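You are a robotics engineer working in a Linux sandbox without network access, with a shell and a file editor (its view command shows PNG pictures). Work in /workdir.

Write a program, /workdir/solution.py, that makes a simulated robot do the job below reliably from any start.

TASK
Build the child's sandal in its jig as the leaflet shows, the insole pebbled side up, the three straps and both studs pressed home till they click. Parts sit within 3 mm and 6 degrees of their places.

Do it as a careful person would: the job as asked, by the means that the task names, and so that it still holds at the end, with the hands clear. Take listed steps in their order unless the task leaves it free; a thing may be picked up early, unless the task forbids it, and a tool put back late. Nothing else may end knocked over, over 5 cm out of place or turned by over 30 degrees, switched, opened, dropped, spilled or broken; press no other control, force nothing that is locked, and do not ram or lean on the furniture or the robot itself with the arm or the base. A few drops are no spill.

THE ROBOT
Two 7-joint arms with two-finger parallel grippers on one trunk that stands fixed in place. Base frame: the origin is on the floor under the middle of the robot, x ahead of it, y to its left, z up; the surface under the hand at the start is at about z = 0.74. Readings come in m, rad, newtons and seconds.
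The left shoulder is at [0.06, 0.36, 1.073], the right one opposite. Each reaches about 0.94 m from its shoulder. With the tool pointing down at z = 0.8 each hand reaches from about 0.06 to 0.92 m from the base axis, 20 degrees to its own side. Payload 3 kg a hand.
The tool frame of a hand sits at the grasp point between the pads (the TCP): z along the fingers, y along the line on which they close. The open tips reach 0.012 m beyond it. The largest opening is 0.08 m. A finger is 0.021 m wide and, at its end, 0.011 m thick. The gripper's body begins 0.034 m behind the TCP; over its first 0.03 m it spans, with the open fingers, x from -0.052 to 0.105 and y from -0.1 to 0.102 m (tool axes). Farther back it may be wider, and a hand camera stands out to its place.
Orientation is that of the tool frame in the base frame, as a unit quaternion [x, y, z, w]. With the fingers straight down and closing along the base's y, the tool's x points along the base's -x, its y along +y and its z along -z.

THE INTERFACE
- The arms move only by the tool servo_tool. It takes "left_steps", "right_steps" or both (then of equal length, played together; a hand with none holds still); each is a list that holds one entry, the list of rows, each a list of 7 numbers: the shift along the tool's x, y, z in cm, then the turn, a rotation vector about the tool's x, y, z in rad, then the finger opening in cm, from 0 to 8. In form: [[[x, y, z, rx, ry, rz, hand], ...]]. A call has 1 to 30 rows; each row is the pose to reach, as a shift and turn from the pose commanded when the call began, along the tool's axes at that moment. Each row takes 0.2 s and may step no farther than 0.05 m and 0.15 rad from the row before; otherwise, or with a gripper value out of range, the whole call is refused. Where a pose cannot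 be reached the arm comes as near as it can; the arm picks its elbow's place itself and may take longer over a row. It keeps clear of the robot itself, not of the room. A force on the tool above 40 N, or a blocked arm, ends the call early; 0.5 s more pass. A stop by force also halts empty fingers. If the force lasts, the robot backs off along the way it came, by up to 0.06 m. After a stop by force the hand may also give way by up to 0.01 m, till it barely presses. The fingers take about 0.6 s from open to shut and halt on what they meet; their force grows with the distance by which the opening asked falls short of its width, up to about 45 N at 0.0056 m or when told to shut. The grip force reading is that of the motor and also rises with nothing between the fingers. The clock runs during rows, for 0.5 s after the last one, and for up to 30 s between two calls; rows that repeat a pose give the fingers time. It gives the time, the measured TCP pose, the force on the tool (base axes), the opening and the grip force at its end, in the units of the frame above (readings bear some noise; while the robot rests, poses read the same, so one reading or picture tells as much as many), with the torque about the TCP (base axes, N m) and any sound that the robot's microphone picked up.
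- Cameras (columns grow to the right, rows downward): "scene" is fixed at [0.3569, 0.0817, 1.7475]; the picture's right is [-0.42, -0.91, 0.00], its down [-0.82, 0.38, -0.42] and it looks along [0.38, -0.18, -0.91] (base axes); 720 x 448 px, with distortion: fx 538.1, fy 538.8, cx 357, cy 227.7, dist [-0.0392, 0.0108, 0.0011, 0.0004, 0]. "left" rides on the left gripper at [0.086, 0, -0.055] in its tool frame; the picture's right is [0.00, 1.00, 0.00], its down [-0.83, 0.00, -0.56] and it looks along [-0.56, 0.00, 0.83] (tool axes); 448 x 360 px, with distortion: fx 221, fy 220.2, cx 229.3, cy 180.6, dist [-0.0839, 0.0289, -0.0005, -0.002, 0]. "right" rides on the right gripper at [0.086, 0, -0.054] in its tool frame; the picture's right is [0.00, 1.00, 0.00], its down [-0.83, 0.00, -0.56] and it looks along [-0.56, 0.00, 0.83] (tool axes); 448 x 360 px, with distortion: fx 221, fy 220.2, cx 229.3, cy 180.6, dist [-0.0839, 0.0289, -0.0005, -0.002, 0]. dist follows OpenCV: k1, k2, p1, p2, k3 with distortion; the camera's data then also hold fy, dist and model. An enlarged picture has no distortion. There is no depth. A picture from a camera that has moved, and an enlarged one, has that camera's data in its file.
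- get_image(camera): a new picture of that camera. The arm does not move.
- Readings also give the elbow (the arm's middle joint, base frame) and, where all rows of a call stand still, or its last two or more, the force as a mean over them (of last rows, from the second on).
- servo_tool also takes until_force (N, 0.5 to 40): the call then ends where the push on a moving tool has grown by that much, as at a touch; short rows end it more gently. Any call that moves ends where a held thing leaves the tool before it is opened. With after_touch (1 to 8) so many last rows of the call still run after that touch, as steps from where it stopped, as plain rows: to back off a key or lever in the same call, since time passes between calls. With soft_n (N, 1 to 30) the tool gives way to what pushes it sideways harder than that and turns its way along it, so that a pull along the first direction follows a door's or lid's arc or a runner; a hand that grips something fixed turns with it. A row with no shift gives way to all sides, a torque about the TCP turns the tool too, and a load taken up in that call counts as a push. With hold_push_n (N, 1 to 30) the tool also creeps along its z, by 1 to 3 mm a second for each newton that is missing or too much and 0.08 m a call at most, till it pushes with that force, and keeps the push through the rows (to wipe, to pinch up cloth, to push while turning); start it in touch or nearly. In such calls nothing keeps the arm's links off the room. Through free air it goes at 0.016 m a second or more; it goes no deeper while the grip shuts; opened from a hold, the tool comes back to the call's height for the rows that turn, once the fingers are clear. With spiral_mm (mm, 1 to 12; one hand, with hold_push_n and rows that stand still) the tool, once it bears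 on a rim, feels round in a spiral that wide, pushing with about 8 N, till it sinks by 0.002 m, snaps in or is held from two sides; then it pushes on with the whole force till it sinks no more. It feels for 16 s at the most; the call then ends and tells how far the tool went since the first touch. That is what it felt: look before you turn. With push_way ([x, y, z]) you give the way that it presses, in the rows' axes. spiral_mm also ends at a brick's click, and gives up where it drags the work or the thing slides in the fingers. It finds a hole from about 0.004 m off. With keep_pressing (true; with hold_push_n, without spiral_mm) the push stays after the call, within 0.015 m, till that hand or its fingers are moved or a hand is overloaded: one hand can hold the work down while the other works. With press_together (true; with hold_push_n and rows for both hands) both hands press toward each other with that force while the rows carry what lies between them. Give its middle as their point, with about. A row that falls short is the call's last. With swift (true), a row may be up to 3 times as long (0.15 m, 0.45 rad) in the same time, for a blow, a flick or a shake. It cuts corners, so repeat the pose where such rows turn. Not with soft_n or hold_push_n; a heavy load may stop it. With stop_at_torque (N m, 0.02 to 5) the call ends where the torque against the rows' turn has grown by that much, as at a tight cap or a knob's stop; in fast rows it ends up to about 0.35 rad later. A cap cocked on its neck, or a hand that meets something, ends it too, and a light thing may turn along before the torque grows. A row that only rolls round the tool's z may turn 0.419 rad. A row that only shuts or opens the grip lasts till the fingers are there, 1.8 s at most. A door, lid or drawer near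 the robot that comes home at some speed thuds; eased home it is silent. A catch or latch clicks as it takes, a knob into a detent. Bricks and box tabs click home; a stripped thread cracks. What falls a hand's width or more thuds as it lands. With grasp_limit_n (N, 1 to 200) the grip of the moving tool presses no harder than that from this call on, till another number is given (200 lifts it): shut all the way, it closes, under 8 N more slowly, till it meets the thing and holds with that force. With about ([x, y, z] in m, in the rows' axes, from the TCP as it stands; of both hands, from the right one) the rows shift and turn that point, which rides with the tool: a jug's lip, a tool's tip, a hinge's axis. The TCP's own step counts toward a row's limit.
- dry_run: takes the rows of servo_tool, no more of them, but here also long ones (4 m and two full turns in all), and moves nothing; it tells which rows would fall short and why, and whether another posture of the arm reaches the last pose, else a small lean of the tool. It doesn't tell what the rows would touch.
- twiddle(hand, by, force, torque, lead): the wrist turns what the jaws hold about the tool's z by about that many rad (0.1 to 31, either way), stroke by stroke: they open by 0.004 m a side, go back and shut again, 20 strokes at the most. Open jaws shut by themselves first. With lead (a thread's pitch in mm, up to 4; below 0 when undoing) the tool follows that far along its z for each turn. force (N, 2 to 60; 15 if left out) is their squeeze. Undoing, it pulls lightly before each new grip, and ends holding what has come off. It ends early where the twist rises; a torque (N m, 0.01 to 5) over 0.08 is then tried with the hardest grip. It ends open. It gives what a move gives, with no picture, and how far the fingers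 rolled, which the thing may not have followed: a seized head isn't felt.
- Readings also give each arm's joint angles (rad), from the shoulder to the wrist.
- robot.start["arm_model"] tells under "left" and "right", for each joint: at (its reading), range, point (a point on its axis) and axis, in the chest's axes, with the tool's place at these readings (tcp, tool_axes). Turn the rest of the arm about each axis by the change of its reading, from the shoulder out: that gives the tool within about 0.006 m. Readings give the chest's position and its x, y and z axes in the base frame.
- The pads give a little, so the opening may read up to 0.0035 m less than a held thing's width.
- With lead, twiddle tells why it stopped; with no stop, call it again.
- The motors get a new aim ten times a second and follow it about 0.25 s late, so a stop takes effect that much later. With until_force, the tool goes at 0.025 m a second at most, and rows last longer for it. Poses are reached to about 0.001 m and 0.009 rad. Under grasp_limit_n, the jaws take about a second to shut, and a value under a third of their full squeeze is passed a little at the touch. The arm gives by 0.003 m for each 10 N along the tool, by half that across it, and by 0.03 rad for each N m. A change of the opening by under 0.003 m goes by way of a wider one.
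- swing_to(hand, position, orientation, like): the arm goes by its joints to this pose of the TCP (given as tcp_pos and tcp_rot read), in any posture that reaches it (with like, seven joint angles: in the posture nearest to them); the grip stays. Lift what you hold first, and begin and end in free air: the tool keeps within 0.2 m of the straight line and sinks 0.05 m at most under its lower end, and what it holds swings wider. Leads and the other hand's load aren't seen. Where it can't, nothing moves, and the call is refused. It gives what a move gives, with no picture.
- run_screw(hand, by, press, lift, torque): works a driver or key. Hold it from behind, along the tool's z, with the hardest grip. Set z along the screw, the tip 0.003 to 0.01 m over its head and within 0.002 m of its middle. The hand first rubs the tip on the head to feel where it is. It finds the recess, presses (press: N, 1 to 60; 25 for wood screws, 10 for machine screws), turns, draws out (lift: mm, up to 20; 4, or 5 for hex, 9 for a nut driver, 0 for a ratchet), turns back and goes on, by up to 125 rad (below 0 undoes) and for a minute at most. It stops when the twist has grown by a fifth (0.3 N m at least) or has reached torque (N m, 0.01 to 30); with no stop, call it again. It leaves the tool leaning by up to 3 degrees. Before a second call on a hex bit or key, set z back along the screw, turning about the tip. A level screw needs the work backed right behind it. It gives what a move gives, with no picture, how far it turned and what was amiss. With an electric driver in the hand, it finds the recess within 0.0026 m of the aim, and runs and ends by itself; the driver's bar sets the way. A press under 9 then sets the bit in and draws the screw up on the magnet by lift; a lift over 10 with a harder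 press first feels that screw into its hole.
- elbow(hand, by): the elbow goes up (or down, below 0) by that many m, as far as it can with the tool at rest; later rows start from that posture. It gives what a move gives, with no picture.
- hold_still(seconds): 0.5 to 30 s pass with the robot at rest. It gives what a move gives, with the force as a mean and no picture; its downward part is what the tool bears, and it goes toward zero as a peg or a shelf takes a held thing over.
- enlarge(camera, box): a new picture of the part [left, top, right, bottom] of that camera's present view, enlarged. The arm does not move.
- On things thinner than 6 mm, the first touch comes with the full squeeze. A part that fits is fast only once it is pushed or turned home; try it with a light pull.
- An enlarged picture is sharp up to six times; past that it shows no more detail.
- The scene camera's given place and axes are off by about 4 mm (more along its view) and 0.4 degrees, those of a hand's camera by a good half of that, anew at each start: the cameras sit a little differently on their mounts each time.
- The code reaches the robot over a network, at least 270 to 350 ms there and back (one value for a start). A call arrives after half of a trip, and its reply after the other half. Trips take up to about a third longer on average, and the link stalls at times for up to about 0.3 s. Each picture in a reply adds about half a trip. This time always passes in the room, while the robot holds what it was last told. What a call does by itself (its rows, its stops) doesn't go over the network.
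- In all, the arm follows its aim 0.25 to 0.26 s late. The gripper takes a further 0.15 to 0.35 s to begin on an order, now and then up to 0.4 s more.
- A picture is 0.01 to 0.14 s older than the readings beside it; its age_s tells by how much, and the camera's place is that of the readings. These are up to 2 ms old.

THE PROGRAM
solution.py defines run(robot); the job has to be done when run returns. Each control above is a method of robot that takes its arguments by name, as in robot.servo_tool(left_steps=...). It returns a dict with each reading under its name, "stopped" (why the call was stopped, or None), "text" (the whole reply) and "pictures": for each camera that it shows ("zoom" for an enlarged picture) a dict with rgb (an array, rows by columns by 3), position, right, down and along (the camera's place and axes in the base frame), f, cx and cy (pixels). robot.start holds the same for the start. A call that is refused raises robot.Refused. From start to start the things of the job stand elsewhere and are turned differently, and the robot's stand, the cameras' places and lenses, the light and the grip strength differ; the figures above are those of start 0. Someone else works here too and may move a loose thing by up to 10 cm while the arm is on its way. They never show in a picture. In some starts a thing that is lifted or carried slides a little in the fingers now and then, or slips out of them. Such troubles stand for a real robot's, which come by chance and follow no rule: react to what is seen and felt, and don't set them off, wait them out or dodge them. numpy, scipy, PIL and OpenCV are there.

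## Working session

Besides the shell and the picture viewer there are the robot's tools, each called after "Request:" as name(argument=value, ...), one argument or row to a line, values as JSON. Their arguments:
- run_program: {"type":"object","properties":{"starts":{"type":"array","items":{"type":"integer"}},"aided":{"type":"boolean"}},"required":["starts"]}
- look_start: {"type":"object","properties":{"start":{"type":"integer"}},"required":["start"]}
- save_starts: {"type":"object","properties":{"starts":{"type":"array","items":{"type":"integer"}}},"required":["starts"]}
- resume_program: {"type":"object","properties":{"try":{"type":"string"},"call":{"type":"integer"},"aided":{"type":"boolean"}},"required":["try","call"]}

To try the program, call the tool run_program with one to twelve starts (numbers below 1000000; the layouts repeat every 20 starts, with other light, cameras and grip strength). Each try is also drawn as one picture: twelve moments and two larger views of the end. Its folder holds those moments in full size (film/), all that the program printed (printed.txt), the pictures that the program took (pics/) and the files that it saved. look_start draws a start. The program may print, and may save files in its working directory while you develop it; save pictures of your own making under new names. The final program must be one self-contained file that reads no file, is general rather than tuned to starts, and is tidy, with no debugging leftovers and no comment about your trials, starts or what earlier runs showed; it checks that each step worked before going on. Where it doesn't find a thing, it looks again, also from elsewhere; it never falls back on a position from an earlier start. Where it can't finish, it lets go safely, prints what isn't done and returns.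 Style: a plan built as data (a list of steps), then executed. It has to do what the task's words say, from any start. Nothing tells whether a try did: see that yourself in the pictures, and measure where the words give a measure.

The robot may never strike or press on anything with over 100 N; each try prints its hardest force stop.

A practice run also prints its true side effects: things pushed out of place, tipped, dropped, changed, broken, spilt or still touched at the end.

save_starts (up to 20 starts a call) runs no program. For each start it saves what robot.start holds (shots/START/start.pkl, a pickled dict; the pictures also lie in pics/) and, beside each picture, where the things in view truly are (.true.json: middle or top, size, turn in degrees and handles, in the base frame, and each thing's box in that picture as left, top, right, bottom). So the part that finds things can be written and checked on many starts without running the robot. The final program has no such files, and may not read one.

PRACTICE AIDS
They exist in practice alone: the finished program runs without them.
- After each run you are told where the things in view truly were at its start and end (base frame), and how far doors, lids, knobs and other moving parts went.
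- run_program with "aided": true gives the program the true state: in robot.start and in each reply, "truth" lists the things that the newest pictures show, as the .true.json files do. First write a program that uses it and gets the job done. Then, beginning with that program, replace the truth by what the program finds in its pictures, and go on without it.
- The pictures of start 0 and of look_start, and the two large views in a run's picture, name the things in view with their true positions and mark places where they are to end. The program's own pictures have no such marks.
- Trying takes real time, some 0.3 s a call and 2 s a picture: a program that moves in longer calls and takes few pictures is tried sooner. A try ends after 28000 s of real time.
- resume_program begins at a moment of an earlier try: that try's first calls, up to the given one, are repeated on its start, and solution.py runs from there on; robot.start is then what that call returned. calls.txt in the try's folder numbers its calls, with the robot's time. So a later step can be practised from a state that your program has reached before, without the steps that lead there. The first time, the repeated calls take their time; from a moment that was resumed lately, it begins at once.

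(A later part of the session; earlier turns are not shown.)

```bash
cd /workdir && cat src/40_arms.py src/50_planning.py
```

```text
# ---------------------------------------------------------------- arms

def between(keys, step, spin=6.5):
    """Poses that lead through the keys in steps of at most so many mm and degrees."""
    path = []
    for a, b in zip(keys, keys[1:]):
        move, roll = b[:3, 3] - a[:3, 3], rotvec(b @ inv(a))
        count = int(max(np.linalg.norm(move) / step, np.degrees(np.linalg.norm(roll)) / spin)) + 1
        path += [nudge(a, np.r_[move, roll] * (k + 1) / count, a[:3, 3]) for k in range(count)]


class Arm:
    """One arm's kinematics, worked out for many postures at a time."""

    def __init__(self, model, chest):
        self.zero = np.array(model["at"])
        self.low, self.high = (np.array(model["range"]) + (0.15, -0.15)).T
        self.low[3], self.low[5] = 0.68, -0.1
        self.points = apply(chest, 1000 * np.array(model["point"]))
        self.axes = unit(np.array(model["axis"])) @ chest[:3, :3].T
        self.tool = chest @ pose(1000 * np.array(model["tcp"]), np.array(model["tool_axes"]).T)

    def forward(self, postures):
        """The tool's poses, a point on each joint's axis, and the axes."""
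        moved = np.tile(np.eye(4), (len(postures), 1, 1))
        points, axes = [], []
        for point, axis, by in zip(self.points, self.axes, (postures - self.zero).T):
            points.append(moved[:, :3, :3] @ point + moved[:, :3, 3])
            axes.append(moved[:, :3, :3] @ axis)
            moved[:, :3, :3] = moved[:, :3, :3] @ Rotation.from_rotvec(by[:, None] * axis).as_matrix()
            moved[:, :3, 3] = points[-1] - moved[:, :3, :3] @ point
        return moved @ self.tool, np.stack(points, 1), np.stack(axes, 1)

    def solve(self, targets):
        """Elbow-up postures for tool poses, and the strain of each (infinite if out of reach)."""
        postures = np.tile(self.zero, (len(targets), 1))
        ahead, now = targets[:, :3, 3] - self.points[0], self.tool[:3, 3] - self.points[0]
        bearing = np.arctan2(ahead[:, 1], ahead[:, 0]) - np.arctan2(now[1], now[0])
        postures[:, 0] += bearing * self.axes[0, 2]
        weights = np.array([1, 1, 1, 1, 1, 1, 8.0])
        for _ in range(22):
            tools, points, axes = self.forward(postures)
            error = np.c_[(targets - tools)[:, :3, 3] / 300, rotvec(targets @ inv(tools))]
            slopes = np.concatenate([np.cross(axes, tools[:, None, :3, 3] - points) / 300, axes], 2)
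            slopes *= weights[:, None]
            normal = slopes @ slopes.transpose(0, 2, 1) + np.diag([1, 1, 4, 1, 1, 1, 1]) * 2e-3
            pull = slopes @ error[..., None]
            pull[:, 2, 0] -= 1e-3 * postures[:, 2]
            step = np.linalg.solve(normal, pull)[..., 0]
            postures += weights * step / np.maximum(1, np.abs(step).max(1, keepdims=True) / 0.4)
            postures[:, :6] = np.clip(postures[:, :6], self.low[:6], self.high[:6])
        middle = (self.low[6] + self.high[6]) / 2
        postures[:, 6] = (postures[:, 6] - middle + np.pi) % (2 * np.pi) - np.pi + middle
        spare = np.minimum(postures - self.low, self.high - postures)
        usable = (np.linalg.norm(error, axis=1) < 0.003) & (spare[:, 6] > 0.05)
        usable &= points[:, 5, 2] > TABLE + 130
        usable &= points[:, 6, 1] * np.sign(self.points[0, 1]) > -290
        strain = np.clip(1 - spare / 0.4, 0, 1) ** 2 @ (1, 1, 1, 3, 1, 1, 1)
        return postures, np.where(usable, strain, np.inf)


class Hand:
    """Moves one arm and its fingers, and takes pictures with its camera."""

    def __init__(self, robot, readings, side):
        self.robot, self.readings, self.side = robot, readings, side
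        chest = pose(1000 * np.array(readings["chest position"]), np.array(readings["chest axes"]).T)
        self.arm = Arm(readings["arm_model"][side], chest)
        self.camera = Camera(readings["pictures"][side], self.tool, self.opening)
        self.aim, self.asked = self.tool, 80.0
        self.clicks, self.load = 0, None
        outward = 1 if side == "left" else -1
        self.park = shift(380, 550 * outward, 1000) @ DOWN
        self.halfway = shift(560, 200 * outward, 950) @ DOWN

    @property
    def tool(self):
        return pose(1000 * np.array(self.readings[self.side + "_tcp_pos"]),
                    Rotation.from_quat(self.readings[self.side + "_tcp_rot"]).as_matrix())

    @property
    def opening(self):
        return 1000 * self.readings[self.side + "_opening"]

    @property
    def force(self):
        return np.array(self.readings[self.side + "_ft_force"])

    @property
    def torque(self):
        return 1000 * np.array(self.readings[self.side + "_wrist_torque"])

    @property
    def posture(self):
        return np.array(self.readings[self.side + "_joint angles"])

    def call(self, control, **arguments):
        reply = getattr(self.robot, control)(**arguments)
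        self.readings.update(reply)
        self.clicks += len(re.findall(r"heard:.*(?:snap|click)", reply["text"]))
        return reply

    def follow(self, path, **options):
        """Plays poses as rows. Gives the reason if it was stopped on the way."""
        while len(path):
            relative = inv(self.aim) @ path[:30]
            rows = np.c_[relative[:, :3, 3] / 10, rotvec(relative), np.full(len(relative), self.asked / 10)]
            count = np.cumprod(np.linalg.norm(rows[:, 3:6], axis=1) < 2.0).sum()
            stopped = self.call("servo_tool", **{self.side + "_steps": [rows[:count].tolist()]},
                                **options)["stopped"]
            if stopped:
                way = between([self.aim, *path[:count]], 0.1)
                self.aim = way[np.linalg.norm((way - self.tool)[:, :3, 3], axis=1).argmin()]
                return stopped
            self.aim, path = path[count - 1], path[count:]
        return None

    def move(self, *keys, step=20.0):
        """Goes through the poses along straight lines, in free air."""
        stopped = self.follow(between([self.aim, *keys], step))
        if stopped:
            raise Trouble(f"the {self.side} hand was stopped ({stopped})")

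    def swing(self, target, posture):
        """Goes by the joints, so that the arm ends in a known posture. Tells whether it could."""
        try:
            stopped = self.call("swing_to", hand=self.side, like=posture.tolist(),
                                position=(target[:3, 3] / 1000).tolist(),
                                orientation=Rotation.from_matrix(target[:3, :3]).as_quat().tolist())["stopped"]
        except self.robot.Refused:
            return False
        self.aim = self.tool if stopped else target
        if stopped:
            raise Trouble(f"the {self.side} hand was stopped ({stopped})")
        if self.load:
            self.call("hold_still", seconds=0.5)
        return True

    def feel(self, target, force, step=0.6):
        """Goes slowly toward a pose till it meets that force. Tells whether it did."""
        return bool(self.follow(between([self.aim, target], step), until_force=force))

    def set_fingers(self, opening, **options):
        self.asked = float(np.clip(opening, 0, 80))
        self.follow(np.array([self.aim] * 2), **options)

    def look(self, point=None, radius=None):
        """A picture of a ball in the base frame, or of the whole view."""
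        camera = self.camera
        corners = np.array([(0, 0), camera.size])
        if point is not None:
            local = apply(inv(self.tool @ camera.stated_mount), point)
            half = max(30, camera.f * radius * np.linalg.norm(local) / local[2] ** 2)
            half = np.minimum(half * camera.size / camera.size[1], camera.size / 2)
            middle = np.clip(camera.f * local[:2] / local[2] + camera.middle, half, camera.size - half)
            corners = np.array([middle - half, middle + half])
        reply = self.call("enlarge", camera=self.side, box=corners.astype(int).ravel().tolist())
        return View(camera, reply["pictures"]["zoom"], self.tool, self.opening)


# ---------------------------------------------------------------- room for the hand

# Boxes (low corner, high corner, spacing of test points) in the tool frame. For a finger, y
# counts outward from the face of its pad.
TIP = 12.0
FINGER = (((-9, 0, -6), (9, 13, TIP), 3.5), ((-11, 7, -15), (11, 20, -6), 5),
          ((-11, 11, -34), (11, 25.5, -15), 6))
BODY = (((-22, -102, -60), (22, 102, -34), 9), ((-32, -102, -145), (32, 102, -60), 13),
        ((-52, -17, -82), (-29, 17, -45), 9), ((60, -15, -90), (109, 15, -50), 9),
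        ((-18, 44, -34), (18, 80, -25), 9), ((-18, -80, -34), (18, -44, -25), 9),
        ((-55, -55, -260), (55, 55, -100), 30))


def skin(boxes):
    """Points on the faces of boxes, but for those that face the wrist."""
    points = []
    for low, high, spacing in boxes:
        ticks = [np.linspace(a, b, int((b - a) / spacing) + 2) for a, b in zip(low, high)]
        grid = np.stack(np.meshgrid(*ticks), -1).reshape(-1, 3)
        points.append(grid[(grid[:, :2] == low[:2]).any(1) | (grid == high).any(1)])
    return np.vstack(points)


FINGER_SKIN, BODY_SKIN = skin(FINGER), skin(BODY)


def finger_points(width, gap):
    """Points of the room that the fingers sweep as they close by gap each on that width."""
    one = FINGER_SKIN + np.outer(width / 2 + gap * (FINGER_SKIN[:, 1] > 5), Y)
    return np.vstack([one, one * (1, -1, 1)])


def fits_in_hand(points, width):
    """Whether points in the tool frame stay out of the hand when the pads are that far apart."""
    folded = np.c_[points[:, 0], np.abs(points[:, 1]) - width / 2 - 2, points[:, 2]]
    return not any(((p > np.subtract(low, room)) & (p < np.add(high, room))).all(1).any()
                   for p, boxes, room in ((folded, FINGER, 0), (points, BODY, 3))
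                   for low, high, _ in boxes)


class Relief:
    """A height map of the bench with some (mesh, pose) things on it, in 1 mm cells. `snags` are
    tool poses at which a grasp failed although the map showed room for it."""
    CORNER, SIZE = np.array([150, -750]), (1100, 1500)

    def __init__(self, things, snags):
        heights = np.full(self.SIZE, TABLE, np.float32)
        tris = np.vstack([np.zeros((0, 3, 3))] + [apply(at, m.points)[m.faces] for m, at in things])
        tris = tris[np.argsort(tris[..., 2].max(1))]
        cells = np.rint(tris[..., :2] - self.CORNER).astype(np.int32)[..., ::-1].copy()
        for corners, top in zip(cells, tris[..., 2].max(1).tolist()):
            cv2.fillConvexPoly(heights, corners, top)
        self.maps, self.snags = {0: heights}, snags

    def grown(self, margin):
        if margin not in self.maps:
            disc = cv2.getStructuringElement(cv2.MORPH_ELLIPSE if margin < 8 else cv2.MORPH_RECT,
                                             (2 * margin + 1,) * 2)
            self.maps[margin] = cv2.dilate(self.maps[0], disc)
        return self.maps[margin]

    def headroom(self, poses, points, margin):
        """For each pose, how far the points stay above all that lies within margin of them."""
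        room = [np.zeros(0)]
        for first in range(0, len(poses), 500):
            world = apply(poses[first:first + 500], points)
            cells = np.clip(world[..., :2] - self.CORNER + 0.5, 0, np.subtract(self.SIZE, 1)).astype(int)
            room.append((world[..., 2] - self.grown(margin)[cells[..., 0], cells[..., 1]]).min(1))
        return np.concatenate(room)


# ---------------------------------------------------------------- grasps

@dataclass
class Grasp:
    """A tool pose in a thing's own frame, the width between the pads, their skew against the
    thing's faces, how poor a hold it is, and how awkward it is for setting the thing in."""
    tool: np.ndarray
    width: float
    skew: float = 0.0
    cost: float = 0.0
    awkward: float = 0.0

    def holds(self, opening):
        return max(self.width - 4.5, 0.8) < opening < self.width + 2.5


LEANS, HALF_ROUND, ALL_ROUND = range(-50, 51, 10), range(-90, 91, 10), range(-180, 180, 10)
ACROSS_X, ACROSS_Y, ACROSS_Z = [turn(Z, 90)], [np.eye(4)], [turn(X, 90)]
EITHER_WAY = [np.eye(4), turn(Z, 180)]


def pinches(point, frames, width, bites, leans=LEANS, skews=(0,), cost=0.0, awkward=0.0):
    """Grasps round a point. The pads close along the y of a frame, and the hand leans about that
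    line or is skewed out of square. `bites` maps how far the tips go past the point to a cost."""
    grasps = []
    for frame, bite, lean, skew in itertools.product(frames, bites, leans, skews):
        anchor = (-4.5 * np.clip(np.sin(np.radians(2 * lean)) * 1.5, -1, 1), 0,
                  TIP - bite - width / 2 * abs(np.sin(np.radians(skew))))
        tool = pose(point) @ frame @ DOWN @ turn(Y, lean) @ turn(X, skew) @ pose(np.negative(anchor))
        grasps.append(Grasp(tool, width, skew, cost + bites[bite] + abs(skew) / 2.5, awkward))
    return grasps


def insert_grasps(frames, width, **options):
    return pinches((0, 0, INSERT / 2), frames, width, {5.5: 0, 3.3: 1, 0.6: 3}, HALF_ROUND, **options)


def face_grasps(rim, leans=(0,)):
    """For an insert that stands on its edge: by its two faces, near the top."""
    return pinches((0, rim - 4, INSERT / 2), [turn(X, -90)], INSERT, {4: 0, 1: 2}, leans, cost=2, awkward=30)


def arch_grasps(name):
    """By the edges of the band at or beside its crown, or by one leg."""
    height, width = POST_FOOT[name] - 4.5, BAND_WIDTH[name]
    crown = pinches((0, 0, height), ACROSS_X, width, {11: 0, 7: 2}, skews=(0, 6, -6, 12, -12))
    beside = [pinches((0, y, height - y * y / 110), ACROSS_X, width, {10: 0, 6: 2}, cost=abs(y) / 4,
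                      awkward=10 * (abs(y) > 10)) for y in (-18, -8, 8, 18)]
    legs = [pinches((x, HALF_SPAN[name], 2), EITHER_WAY, 3.6, {6: 0}, ALL_ROUND, cost=3, awkward=10)
            for x in (-3, 3)]
    return sum(beside + legs, crown)


def stud_grasps(width):
    return [*pinches((0, 0, 4.5), ACROSS_Y, width, {6: 0, 3.7: 0.3, 2: 1.3, 1: 2}, range(-180, 180, 5)),
            *pinches((0, 0, 6), ACROSS_Z, 13, {4: 0}, (0,), cost=4, awkward=30)]


GRASPS = {
    "sole": pinches((-18, 3.95, 9), EITHER_WAY, 58.3, {6: 0, 1: 2}),
    "insole": pinches((-18, 3.95, 3.6), EITHER_WAY, 50.3, {5.2: 0, 2.9: 1, 0.3: 3}),
    "cushion": [*insert_grasps(ACROSS_X, 30, skews=(0, 5, -5, 8, -8)),
                *insert_grasps(ACROSS_Y, 46, cost=0.5)],
    "shank": [*insert_grasps(ACROSS_Y, 16), *insert_grasps(ACROSS_X, 56, cost=1.5),
              *face_grasps(8, LEANS)],
    "ring": [*insert_grasps(ACROSS_Y, 31.1), *face_grasps(15.5)],
    "core": [*insert_grasps(ACROSS_Y, 17), *face_grasps(8.5)],
    "toe strap": arch_grasps("toe strap"),
    "instep strap": arch_grasps("instep strap"),
    "heel strap": [*pinches((0, 0, 24), EITHER_WAY, 65.8, {9: 0}, ALL_ROUND),
                   *pinches((3, 0, 30), EITHER_WAY, 65.8, {4: 1.5}, ALL_ROUND),
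                   *pinches((0, 31, 24), EITHER_WAY, 3.8, {9: 2}, ALL_ROUND, awkward=3),
                   *pinches((0, -31, 24), EITHER_WAY, 3.8, {9: 2}, ALL_ROUND, awkward=3)],
    "pink stud": stud_grasps(19),
    "yellow stud": stud_grasps(22),
}
GRASPS = {name: [g for g in grasps
                 if fits_in_hand(apply(inv(g.tool), KINDS[name].mesh.cloud), g.width)]
          for name, grasps in GRASPS.items()}
PICK_GAP = 4.0


class Access:
    """How well each hand can hold a thing at one pose: `cost` by hand, twin and grasp, and `lift`,
    how far above that pose the fingers must let go. More lift than `proud` rules a grasp out."""

    def __init__(self, hands, relief, grasps, poses, gap, proud=0.0):
        self.poses = poses
        self.tools = poses[:, None] @ np.array([g.tool for g in grasps])
        tilt = angle(self.tools[..., :3, 2], -Z)
        cost = np.where(tilt < 62, (tilt / 25) ** 2 + [g.cost / 2 for g in grasps], np.inf)
        for snag in relief.snags:
            turned = np.linalg.norm(rotvec((inv(snag) @ self.tools).reshape(-1, 4, 4)), axis=1)
            near = np.linalg.norm((self.tools - snag)[..., :3, 3], axis=-1) < 25
            cost += 6 * near * np.exp(-(turned.reshape(cost.shape) / 0.45) ** 2)
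        self.lift = np.zeros(cost.shape)
        widths = np.array([g.width for g in grasps])
        for width in np.unique(widths):
            live = np.isfinite(cost) & (widths == width)
            tools, fingers = self.tools[live], finger_points(width, gap)
            lift = np.maximum(0.4 - relief.headroom(tools, fingers, 2 if gap > 0 else 0), 0)
            lift = np.maximum(lift, 3 - relief.headroom(tools, BODY_SKIN, 7))
            tight = np.clip(-relief.headroom(tools, fingers, 5) - lift, 0, 3) / 3
            cost[live] += np.where(lift <= proud + 0.01, tight + lift / 8, np.inf)
            self.lift[live] = lift
        live = np.isfinite(cost)
        self.cost = np.array([cost] * len(hands))
        for number, hand in enumerate(hands):
            if live.any():
                self.cost[number][live] += hand.arm.solve(self.tools[live])[1]
        self.best = self.cost.min(1)


@dataclass
class Carry:
    """One pick and one put. The grasp is in the frame of the thing as it was found, and `goal` is
    the look-alike of the asked pose that suits the arm."""
    hand: Hand
    grasp: Grasp
    goal: np.ndarray
    final: bool


def join(hands, grasps, at, pick, put, final):
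    """The best carry from one Access to another."""
    hand, grasp = np.unravel_index(np.argmin(pick.best + put.best), pick.best.shape)
    first, second = pick.cost[hand, :, grasp].argmin(), put.cost[hand, :, grasp].argmin()
    twin = inv(at) @ pick.poses[first]
    return Carry(hands[hand], replace(grasps[grasp], tool=twin @ grasps[grasp].tool),
                 put.poses[second] @ inv(twin), final)


REGRASP_COST = 5.0


def plan_carry(hands, relief, name, at, goal, proud, resting_poses):
    """The first carry on the best way to the goal, by way of resting poses where that is needed."""
    grasps, twins = GRASPS[name], KINDS[name].twins()
    pick = Access(hands, relief, grasps, at @ twins, PICK_GAP)
    put = Access(hands, relief, grasps, goal @ twins, 0, proud)
    put.best += [grasp.awkward for grasp in grasps]
    direct = (pick.best + put.best).min()
    if direct > REGRASP_COST + 2 and np.isfinite(pick.best.min() + put.best.min()):
        stops = [Access(hands, relief, grasps, rest @ twins, PICK_GAP) for rest in resting_poses()]
        best = np.array([stop.best.ravel() for stop in stops]).reshape(-1, put.best.size)
        onward = (best + put.best.ravel()).min(1)
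        for _ in range(2):
            onward = np.minimum(onward, [((best + row).min(1) + onward).min() + REGRASP_COST
                                         for row in best])
        total = (best + pick.best.ravel()).min(1) + REGRASP_COST + onward
        if total.min(initial=np.inf) < direct:
            return join(hands, grasps, at, pick, stops[total.argmin()], False)
    return join(hands, grasps, at, pick, put, True) if np.isfinite(direct) else None


def plan_removal(hands, relief, name, at, resting_poses):
    """The best carry that takes a thing to any of the resting poses."""
    grasps, twins = GRASPS[name], KINDS[name].twins()
    pick = Access(hands, relief, grasps, at @ twins, PICK_GAP)
    stops = [Access(hands, relief, grasps, rest @ twins, PICK_GAP) for rest in resting_poses]
    costs = np.array([(pick.best + stop.best).min() for stop in stops])
    if np.isfinite(costs).any():
        return join(hands, grasps, at, pick, stops[costs.argmin()], False)
    return None
```

```bash
cd /workdir && cat src/60_bench.py src/80_plan.py dev/hooks.py
```

```text
# ---------------------------------------------------------------- keeping track of the bench

SURE, LIKELY = 0.5, 0.25
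TRAVEL_HEIGHT, CARRY_HEIGHT, CLEARANCE = 85.0, 45.0, 15.0
BOARDS = {"strap board": (0, -220, 0), "sole board": (0, 225, 0)}
CALIBRATION = ((-90, 0, 220, 0), (0, 90, 370, 0), (90, 0, 220, 38), (0, -70, 190, -8),
               (-120, 0, 330, 38))
JIG_ENDS = ((-88, 0, 0), (88, 0, 0))
BARE_PLATE = [(x, y, 0) for x in (-100, -80, -60, 60, 80, 100) for y in (-56, 56)]
PARTS = tuple(GRASPS)


class Bench:
    """Where things are, and the moves and pictures that keep that up to date."""

    def __init__(self, robot):
        readings = dict(robot.start)
        self.hands = [Hand(robot, readings, side) for side in HANDS]
        self.active = list(self.hands)
        self.places, self.views, self.snags = {}, {}, []

    def shapes(self, *left_out):
        return [(KINDS[name].mesh, at) for name, at in self.places.items() if name not in left_out]

    def relief(self, *left_out):
        return Relief(self.shapes(*left_out), self.snags)

    def centre(self, name):
        return apply(self.places[name], KINDS[name].mesh.centre)

    # ------------------------------------------------------------ getting about

    def raised(self, hand, tools, relief):
        """The poses, lifted as far as it takes for the hand and its load to pass over everything."""
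        points = np.vstack([BODY_SKIN[::3], finger_points(min(hand.opening, hand.asked), 8)[::5]])
        if hand.load:
            points = np.vstack([points, apply(hand.load.held, hand.load.kind.mesh.cloud[:300])])
        floor = TABLE + (CARRY_HEIGHT if hand.load else TRAVEL_HEIGHT)
        lift = np.maximum(CLEARANCE - relief.headroom(tools, points, 18),
                          floor - apply(tools, points)[..., 2].min(1))
        tools = tools.copy()
        tools[:, 2, 3] += np.maximum(lift, 0)
        return tools

    def glide(self, hand, target, detour=True):
        """Goes up, and over to the lowest safe point above the target."""
        relief = self.relief()
        start, end = self.raised(hand, np.array([hand.aim, target]), relief)
        postures = hand.arm.solve(np.array([start, end]))[0]
        if np.abs(postures[0] - hand.posture).max() > 0.6:
            postures[0] = hand.posture
        path = hand.arm.forward(np.linspace(*postures, 40))[0]
        extra = max(0, (self.raised(hand, path, relief) - path)[:, 2, 3].max() - 4)
        if extra > 70 and detour:
            self.glide(hand, hand.halfway, False)
            return self.glide(hand, target, False)
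        start, high = shift(z=extra) @ start, shift(z=extra) @ end
        if start[2, 3] > hand.aim[2, 3] + 3:
            hand.move(start, step=25)
        if not hand.swing(high, postures[1]):
            if detour:
                self.glide(hand, hand.halfway, False)
                return self.glide(hand, target, False)
            hand.move(*(shift(z=extra + 10) @ path[::3]), high, step=30)
        if extra > 3 and hand.feel(end, 10, 5):
            raise Trouble(f"the {hand.side} hand met something")

    def travel(self, hand, target):
        """Like glide, once the other hand is out of the way."""
        for other in self.active:
            if other is not hand:
                self.glide(other, other.park)
        self.active = [hand]
        return self.glide(hand, target)

    # ------------------------------------------------------------ looking

    def vantage(self, point, distance, earlier=(), hands=None, name=None, pitches=(0, -20, 35)):
        """Brings a camera to a free, easy place to see a point from, unlike those of the earlier
        views and with the named thing in plain sight. Gives the hand, if one can."""
        relief, choices = self.relief(), []
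        marks = apply(self.places[name], KINDS[name].mesh.cloud[:25]) if name else point[None]
        slants = np.array([33, 22, 44, 54])
        for pitch, hand in itertools.product(pitches, hands or self.hands):
            if pitch != pitches[0] and min(choice[0] for choice in choices) < 7:
                break
            mount = hand.camera.stated_mount[:3, 3]
            tools = np.array([pose(point) @ turn(Z, azimuth) @ DOWN @ turn(Y, pitch)
                              @ pose(apply(turn(Y, -slant), -distance * Z) - mount)
                              for azimuth in range(0, 360, 30) for slant in slants])
            tools = self.raised(hand, tools, relief)
            postures, strain = hand.arm.solve(tools)
            eyes = apply(tools, mount[None])[:, 0]
            cost = strain + 3 * np.linalg.norm(eyes - point, axis=1) / distance
            cost += np.tile(np.abs(slants - pitch - 33) / 12, 12) + 1.5 * (hand not in self.active)
            cost += 0.25 * np.abs(postures - hand.posture).max(1)
            for view in earlier:
                cost += np.clip(90 - angle(tools[:, :3, 1], view.tool[:3, 1]), 0, 90) / 22
            for k in np.argsort(cost)[:12]:
                hidden = np.zeros(len(marks), bool)
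                for mesh, at in self.shapes(name) if name else ():
                    hidden |= mesh.hides(apply(inv(at), eyes[k]), apply(inv(at), marks), 1.5)
                choices.append((cost[k] + 5 * hidden.mean(), hand, tools[k]))
        cost, hand, tool = min(choices, key=lambda choice: choice[0])
        if not np.isfinite(cost):
            return None
        self.travel(hand, tool)
        if hand.asked < 70:
            hand.set_fingers(80)
        return hand

    def look_twice(self, point, radius, earlier=(), name=None, distance=None):
        views = list(earlier)
        for _ in range(2):
            hand = self.vantage(point, distance or 160 + radius, views, name=name)
            views += [hand.look(point, radius)] if hand else []
        return views[len(earlier):]

    def supported(self, name, at, relief):
        """Whether a thing at this pose rests on something, and not inside the table."""
        points = KINDS[name].mesh.points
        return (apply(at, points)[:, 2].min() > TABLE - 3
                and relief.headroom(at[None], np.vstack([points, KINDS[name].mesh.cloud]), 3)[0] < 4)

    def sightings(self, name, views, rejected=()):
        """Fits of a thing at the likely places in the views, the best first."""
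        kind, others, relief = KINDS[name], self.shapes(name), self.relief(name)
        covered = self.shapes(name, *BOARDS) if kind.colour in ("grey", "steel", "black") else []
        guesses, fits = [], []
        for spot in likely_spots(kind, views, covered):
            showing = [v for v in views if v.inside(v.project(spot), 10)
                       and v.unhidden(spot[None], ())[0]]
            showing = sorted(showing, key=lambda view: pixel_size(view, spot))[:3]
            if showing and all(np.linalg.norm((spot - r)[:2]) > 20 for r in rejected):
                score = silhouette_search(kind, showing, spot, False, 1)[0][0]
                guesses.append((score * min(1, 0.7 * len(showing)), spot, showing))
        guesses.sort(key=lambda guess: -guess[0])
        for rank, tumbled in ((0, False), (1, False), (0, True), (2, False), (1, True), (3, False)):
            if rank < len(guesses) and all(fit.grade < SURE for fit in fits):
                _, spot, showing = guesses[rank]
                fit = recognise(kind, showing, spot, others, tumbled)
                if self.supported(name, fit.pose, relief):
                    fits.append(fit)
        return sorted(fits, key=lambda fit: -fit.grade)

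    def find_jig(self):
        """Finds the jig and the leaflet behind it, and measures both cameras' mounts on the jig."""
        jig, views, fits = KINDS["jig"], [], []
        for x, y in ((480, 170), (580, 230), (400, 300)):
            for hand, side in zip(self.hands, (1, -1)):
                self.glide(hand, shift(x, side * y, 1040) @ turn(Z, -15 * side) @ DOWN)
                views.append(hand.look())
            fits = [fit for fit in self.sightings("jig", views) if fit.grade > LIKELY]
            if fits:
                break
        if not fits:
            raise Trouble("the jig is not in sight")
        self.places["jig"] = fits[0].pose
        behind = self.centre("jig") + (290, 0, 120)
        self.places["leaflet"] = recognise(KINDS["leaflet"], views, behind).pose
        for hand in self.hands:
            views = []
            for x, y, distance, pitch in CALIBRATION:
                if self.vantage(self.centre("jig") + (x, y, 0), distance, views[-4:], [hand], pitches=[pitch]):
                    views += [hand.look(end, 50) for end in apply(self.places["jig"], JIG_ENDS)]
            starts = [self.places["jig"] @ turn(Z, a) for a in (0, 180)]
            start = max((fit_at_rest(jig, at, views[2::3]) for at in starts), key=lambda f: f.grade)
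            fit = refine(jig, start.pose, views, (), SLIDING, COARSE + FINE[2:], hand.camera)
            if np.median([grade or 0 for grade in fit.grades]) < SURE:
                raise Trouble(f"the {hand.side} camera shows no clear jig")
            self.places["jig"] = fit.pose
            hand.camera.balance(views, apply(fit.pose, BARE_PLATE))

    def survey(self):
        """Finds the boards and, roughly, every part."""
        jig, views, doubtful = self.places["jig"], [], []
        for x, y in ((-80, -260), (130, -260), (20, 0), (0, 225))[::-1 if self.active[0].side == "left" else 1]:
            views += self.look_twice(apply(jig, (x, y, 0)), 230, distance=320)
        for name, place in BOARDS.items():
            spot = apply(jig, place)
            near = sorted(views, key=lambda view: np.linalg.norm(view.project(spot) - view.size / 2))
            self.places[name] = recognise(KINDS[name], near[:4], spot).pose
        for name in PARTS:
            fits = self.sightings(name, views)
            if fits and fits[0].grade > LIKELY:
                self.places[name] = fits[0].pose
            if not fits or fits[0].grade < SURE:
                doubtful.append(name)
        for name in doubtful:
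            self.examine(name)

    def measure(self, name, earlier=()):
        """Fits a thing to two close pictures of its last known place. Tells whether it is there."""
        kind, others = KINDS[name], self.shapes(name)
        views = self.look_twice(self.centre(name), kind.mesh.radius + 14, earlier, name=name)
        self.views[name] = views
        if not views:
            return False
        fit = fit_at_rest(kind, self.places[name], views, others)
        for tumbled in (False, True):
            if fit.grade < SURE + 0.15 or not (fit.level or tumbled):
                fit = best_of(fit, recognise(kind, views, self.centre(name), others, tumbled))
        there = fit.grade >= SURE and self.supported(name, fit.pose, self.relief(name))
        if there:
            self.places[name] = fit.pose
        return there

    def examine(self, name):
        """Measures a thing; if it isn't where it was, searches ever more of the bench for it."""
        if name in self.places and (self.measure(name) or self.measure(name, self.views[name])):
            return
        jig = self.places["jig"]
        areas = [self.centre(name)] if name in self.places else []
        areas += [apply(jig, (x, y, 0)) for x, y in (
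            (0, 0), (-80, -260), (130, -260), (0, 225), (0, -450), (-130, 0), (150, 330), (-100, 380))]
        rejected = []
        self.places.pop(name, None)
        for area in areas:
            for fit in self.sightings(name, self.look_twice(area, 220, distance=300), rejected)[:2]:
                if fit.grade > LIKELY:
                    self.places[name] = fit.pose
                    if self.measure(name):
                        return
                    rejected.append(self.centre(name))
                    del self.places[name]
        raise Trouble(f"the {name} is nowhere in sight")


# ---------------------------------------------------------------- the job

POCKET = Seat(entry=BED - POCKET_FLOOR, proud=11)
SOCKET = Seat(entry=TAB, lead_in=3.5, clicks=True)
POST = Seat(entry=7, lead_in=2, clicks=True)

PLAN = [
    Fitting("sole", "jig", shift(), Seat(entry=10, lead_in=4)),
    Fitting("cushion", "sole", shift(*POCKETS["cushion"], POCKET_FLOOR), POCKET),
    Fitting("shank", "sole", shift(*POCKETS["shank"], POCKET_FLOOR), POCKET),
    Fitting("ring", "sole", shift(*POCKETS["ring"], POCKET_FLOOR), POCKET),
    Fitting("core", "ring", shift(), POCKET),
    Check(("cushion", "shank", "ring", "core")),
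    Fitting("insole", "sole", shift(z=BED), Seat(entry=RIM - BED, proud=3)),
    Fitting("toe strap", "sole", shift(*SOCKETS["toe strap"], RIM), SOCKET),
    Fitting("instep strap", "sole", shift(*SOCKETS["instep strap"], RIM), SOCKET),
    Fitting("heel strap", "sole", shift(*SOCKETS["heel strap"], RIM), SOCKET),
    Fitting("pink stud", "toe strap", shift(z=POST_FOOT["toe strap"]), POST),
    Fitting("yellow stud", "instep strap", shift(z=POST_FOOT["instep strap"]), POST),
    Check(("sole", "insole", "toe strap", "instep strap", "heel strap", "pink stud", "yellow stud")),
]


def run(robot):
    builder = Builder(robot)
    bench = builder.bench
    try:
        bench.find_jig()
        bench.survey()
        for step in PLAN:
            if isinstance(step, Fitting):
                builder.fit(step)
            else:
                builder.check(step)
        print("The sandal is built.")
    except Trouble as trouble:
        missing = [step.part for step in PLAN
                   if isinstance(step, Fitting) and step.part not in builder.done]
        print(f"Stopped, because {trouble}. Not done: {', '.join(missing)}.")
    for hand in bench.active:
        bench.glide(hand, hand.park)


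# ================= development hooks (not part of the final program)
import pickle as _pk, time as _tm, traceback as _tb
_LOG=[None];_ST={'n':0,'clock':0,'truth':{}}
def _log(*a):
    if _LOG[0] is None: _LOG[0]=open('dev.txt','w')
    def f(x):
        if isinstance(x,np.ndarray): return np.array2string(x,precision=1,suppress_small=True,separator=',').replace(' ','')
        return f'{x:.2f}' if isinstance(x,float) else str(x)
    print(f"[{_ST['n']} {_ST['clock']:.0f}s]",*map(f,a),file=_LOG[0],flush=True)
def _d(name,at):
    c=apply(at,KINDS[name].mesh.centre);return f'({c[0]:.1f},{c[1]:.1f},{c[2]:.1f}) y{np.degrees(np.arctan2(at[1,0],at[0,0])):.1f} t{angle(at[:3,2],Z):.1f}'
def _e(T): return np.r_[T[:3,3],np.degrees(rotvec(T))]
_KN={id(k):n for n,k in KINDS.items()}
def _pack(r):
    r=dict(r);r['pictures']={k:{**p,'rgb':cv2.imencode('.png',p['rgb'])[1]} for k,p in (r.get('pictures') or {}).items()};return r
class _Rec:
    def __init__(s,robot,save=True):
        _ST.setdefault('start',robot.start);s._r=robot;s.start=robot.start;s.Refused=robot.Refused;s._f=open('rec.pkl','wb') if save else None
        if save: _pk.dump(('start',{},_pack(robot.start)),s._f)
    def __getattr__(s,name):
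        def call(**kw):
            _ST['n']+=1
            try: r=getattr(s._r,name)(**kw)
            except s.Refused as x:
                _log('REFUSED',name,str(x)[:300])
                if s._f: _pk.dump((name,kw,str(x)),s._f);s._f.flush()
                raise
            if s._f: _pk.dump((name,kw,_pack(r)),s._f);s._f.flush()
            _ST['clock']=r.get('clock',_ST['clock'])
            if r['stopped'] and 'as much as was asked' not in r['stopped']: _log('STOP',r['stopped'][:200])
            for l in r['text'].split('\n'):
                if 'sound' in l.lower() or 'heard' in l.lower() or 'microphone' in l.lower(): _log('SOUND',l[:200])
            return r
        return call
def _wrap(owner,name,after=None,before=None):
    g=globals() if owner is None else None
    old=g[name] if g else getattr(owner,name)
    def new(*a,**k):
        if before: before(*a,**k)
        t=_tm.process_time();r=old(*a,**k)
        if after: after(r,_tm.process_time()-t,*a,**k)
        return r
    if g: g[name]=new
    else: setattr(owner,name,new)
_G=lambda f:[None if g is None else round(g,2) for g in f.grades]
_wrap(Bench,'sightings',lambda r,t,s,n,*a,**k:_log('sight',n,[(_d(n,f.pose),round(float(f.grade),2)) for f in r[:3]],t))
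_wrap(Bench,'find_jig',lambda r,t,s:_log('jig',_d('jig',s.places['jig']),'leaflet',_d('leaflet',s.places['leaflet']),*[np.r_[h.camera.error[:3,3],1000*rotvec(h.camera.error)] for h in s.hands],t))
_wrap(Bench,'survey',lambda r,t,s:_log('boards',*[_d(n,s.places[n]) for n in BOARDS],t))
_wrap(Bench,'measure',lambda r,t,s,n,*a:_log('measure',n,r,_d(n,s.places[n]),[round(agreement(v,KINDS[n],s.places[n],s.shapes(n)) or -1,2) for v in s.views[n]],t))
_MF=[]
def _meas(s,n,*a):
    if not _MF: _MF.append(open('meas.pkl','wb'))
    _pk.dump((_ST['n'],n,dict(s.places)),_MF[0]);_MF[0].flush()
_wrap(Bench,'measure',None,_meas)
_wrap(Builder,'plan',lambda r,t,s,st:_log('plan',r[0],r[1].hand.side,'final' if r[1].final else 'stage '+_d(r[0],r[1].goal),f'w{r[1].grasp.width} tilt {angle((s.bench.places[r[0]]@r[1].grasp.tool)[:3,2],-Z):.0f}/{angle((r[1].goal@r[1].grasp.tool)[:3,2],-Z):.0f}',t))
_wrap(Builder,'pick',lambda r,t,s,n,c:_log('picked',n,c.hand.opening))
def _pre(s,h,*a,**k): _ST['held']=h.load.held.copy()
_wrap(Builder,'check_load',lambda r,t,s,h:_log('load','shift',apply(h.load.held,h.load.kind.mesh.centre)-apply(_ST['held'],h.load.kind.mesh.centre),'rot',np.degrees(rotvec(h.load.held@inv(_ST['held']))),'open',h.opening),_pre)
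_wrap(Builder,'offset',lambda r,t,s,st:_log('offset',st.part,np.array(r),apply(s.bench.places[st.part],KINDS[st.part].mesh.centre)-apply(s.goal(st),KINDS[st.part].mesh.centre),'base',_d(st.base,s.bench.places[st.base])) if r[0]<25 else None)
_wrap(Builder,'press',None,lambda s,st:_log('PRESS',st.part))
def _save(r,t,s,st):
    b=s.bench;_pk.dump(dict(places=b.places,done=list(s.done),errors=[h.camera.error for h in b.hands],aims=[(h.aim,h.asked) for h in b.hands],active=[h.side for h in b.active],start=_ST['start']),open(f"state{_ST['n']}.pkl",'wb'));_log('DONE',st.part)
_wrap(Builder,'fit',_save)
_wrap(Hand,'feel',lambda r,t,s,w,f,*a,**k:_log('felt',f,'at',(s.tool-w)[:3,3],s.force) if r else None)
Builder.note=lambda s,*a:_log(*a)
_print=print
def print(*a,**k):
    if 'file' not in k:
        _log('PRINT',*a);_ST.setdefault('p',[]).append(a)
        if _ST['p'][-3:]==[a]*3 and ('nowhere' in a[0] or 'no hand' in a[0]): raise RuntimeError('dev abort')
    _print(*a,**k)
_run=run
def run(robot,save=True):
    t=_tm.time()
    try: _run(_Rec(robot,save))
    except Exception:
        _log(_tb.format_exc()[-900:])
    _log('END real',_tm.time()-t,'cpu',_tm.process_time())
```

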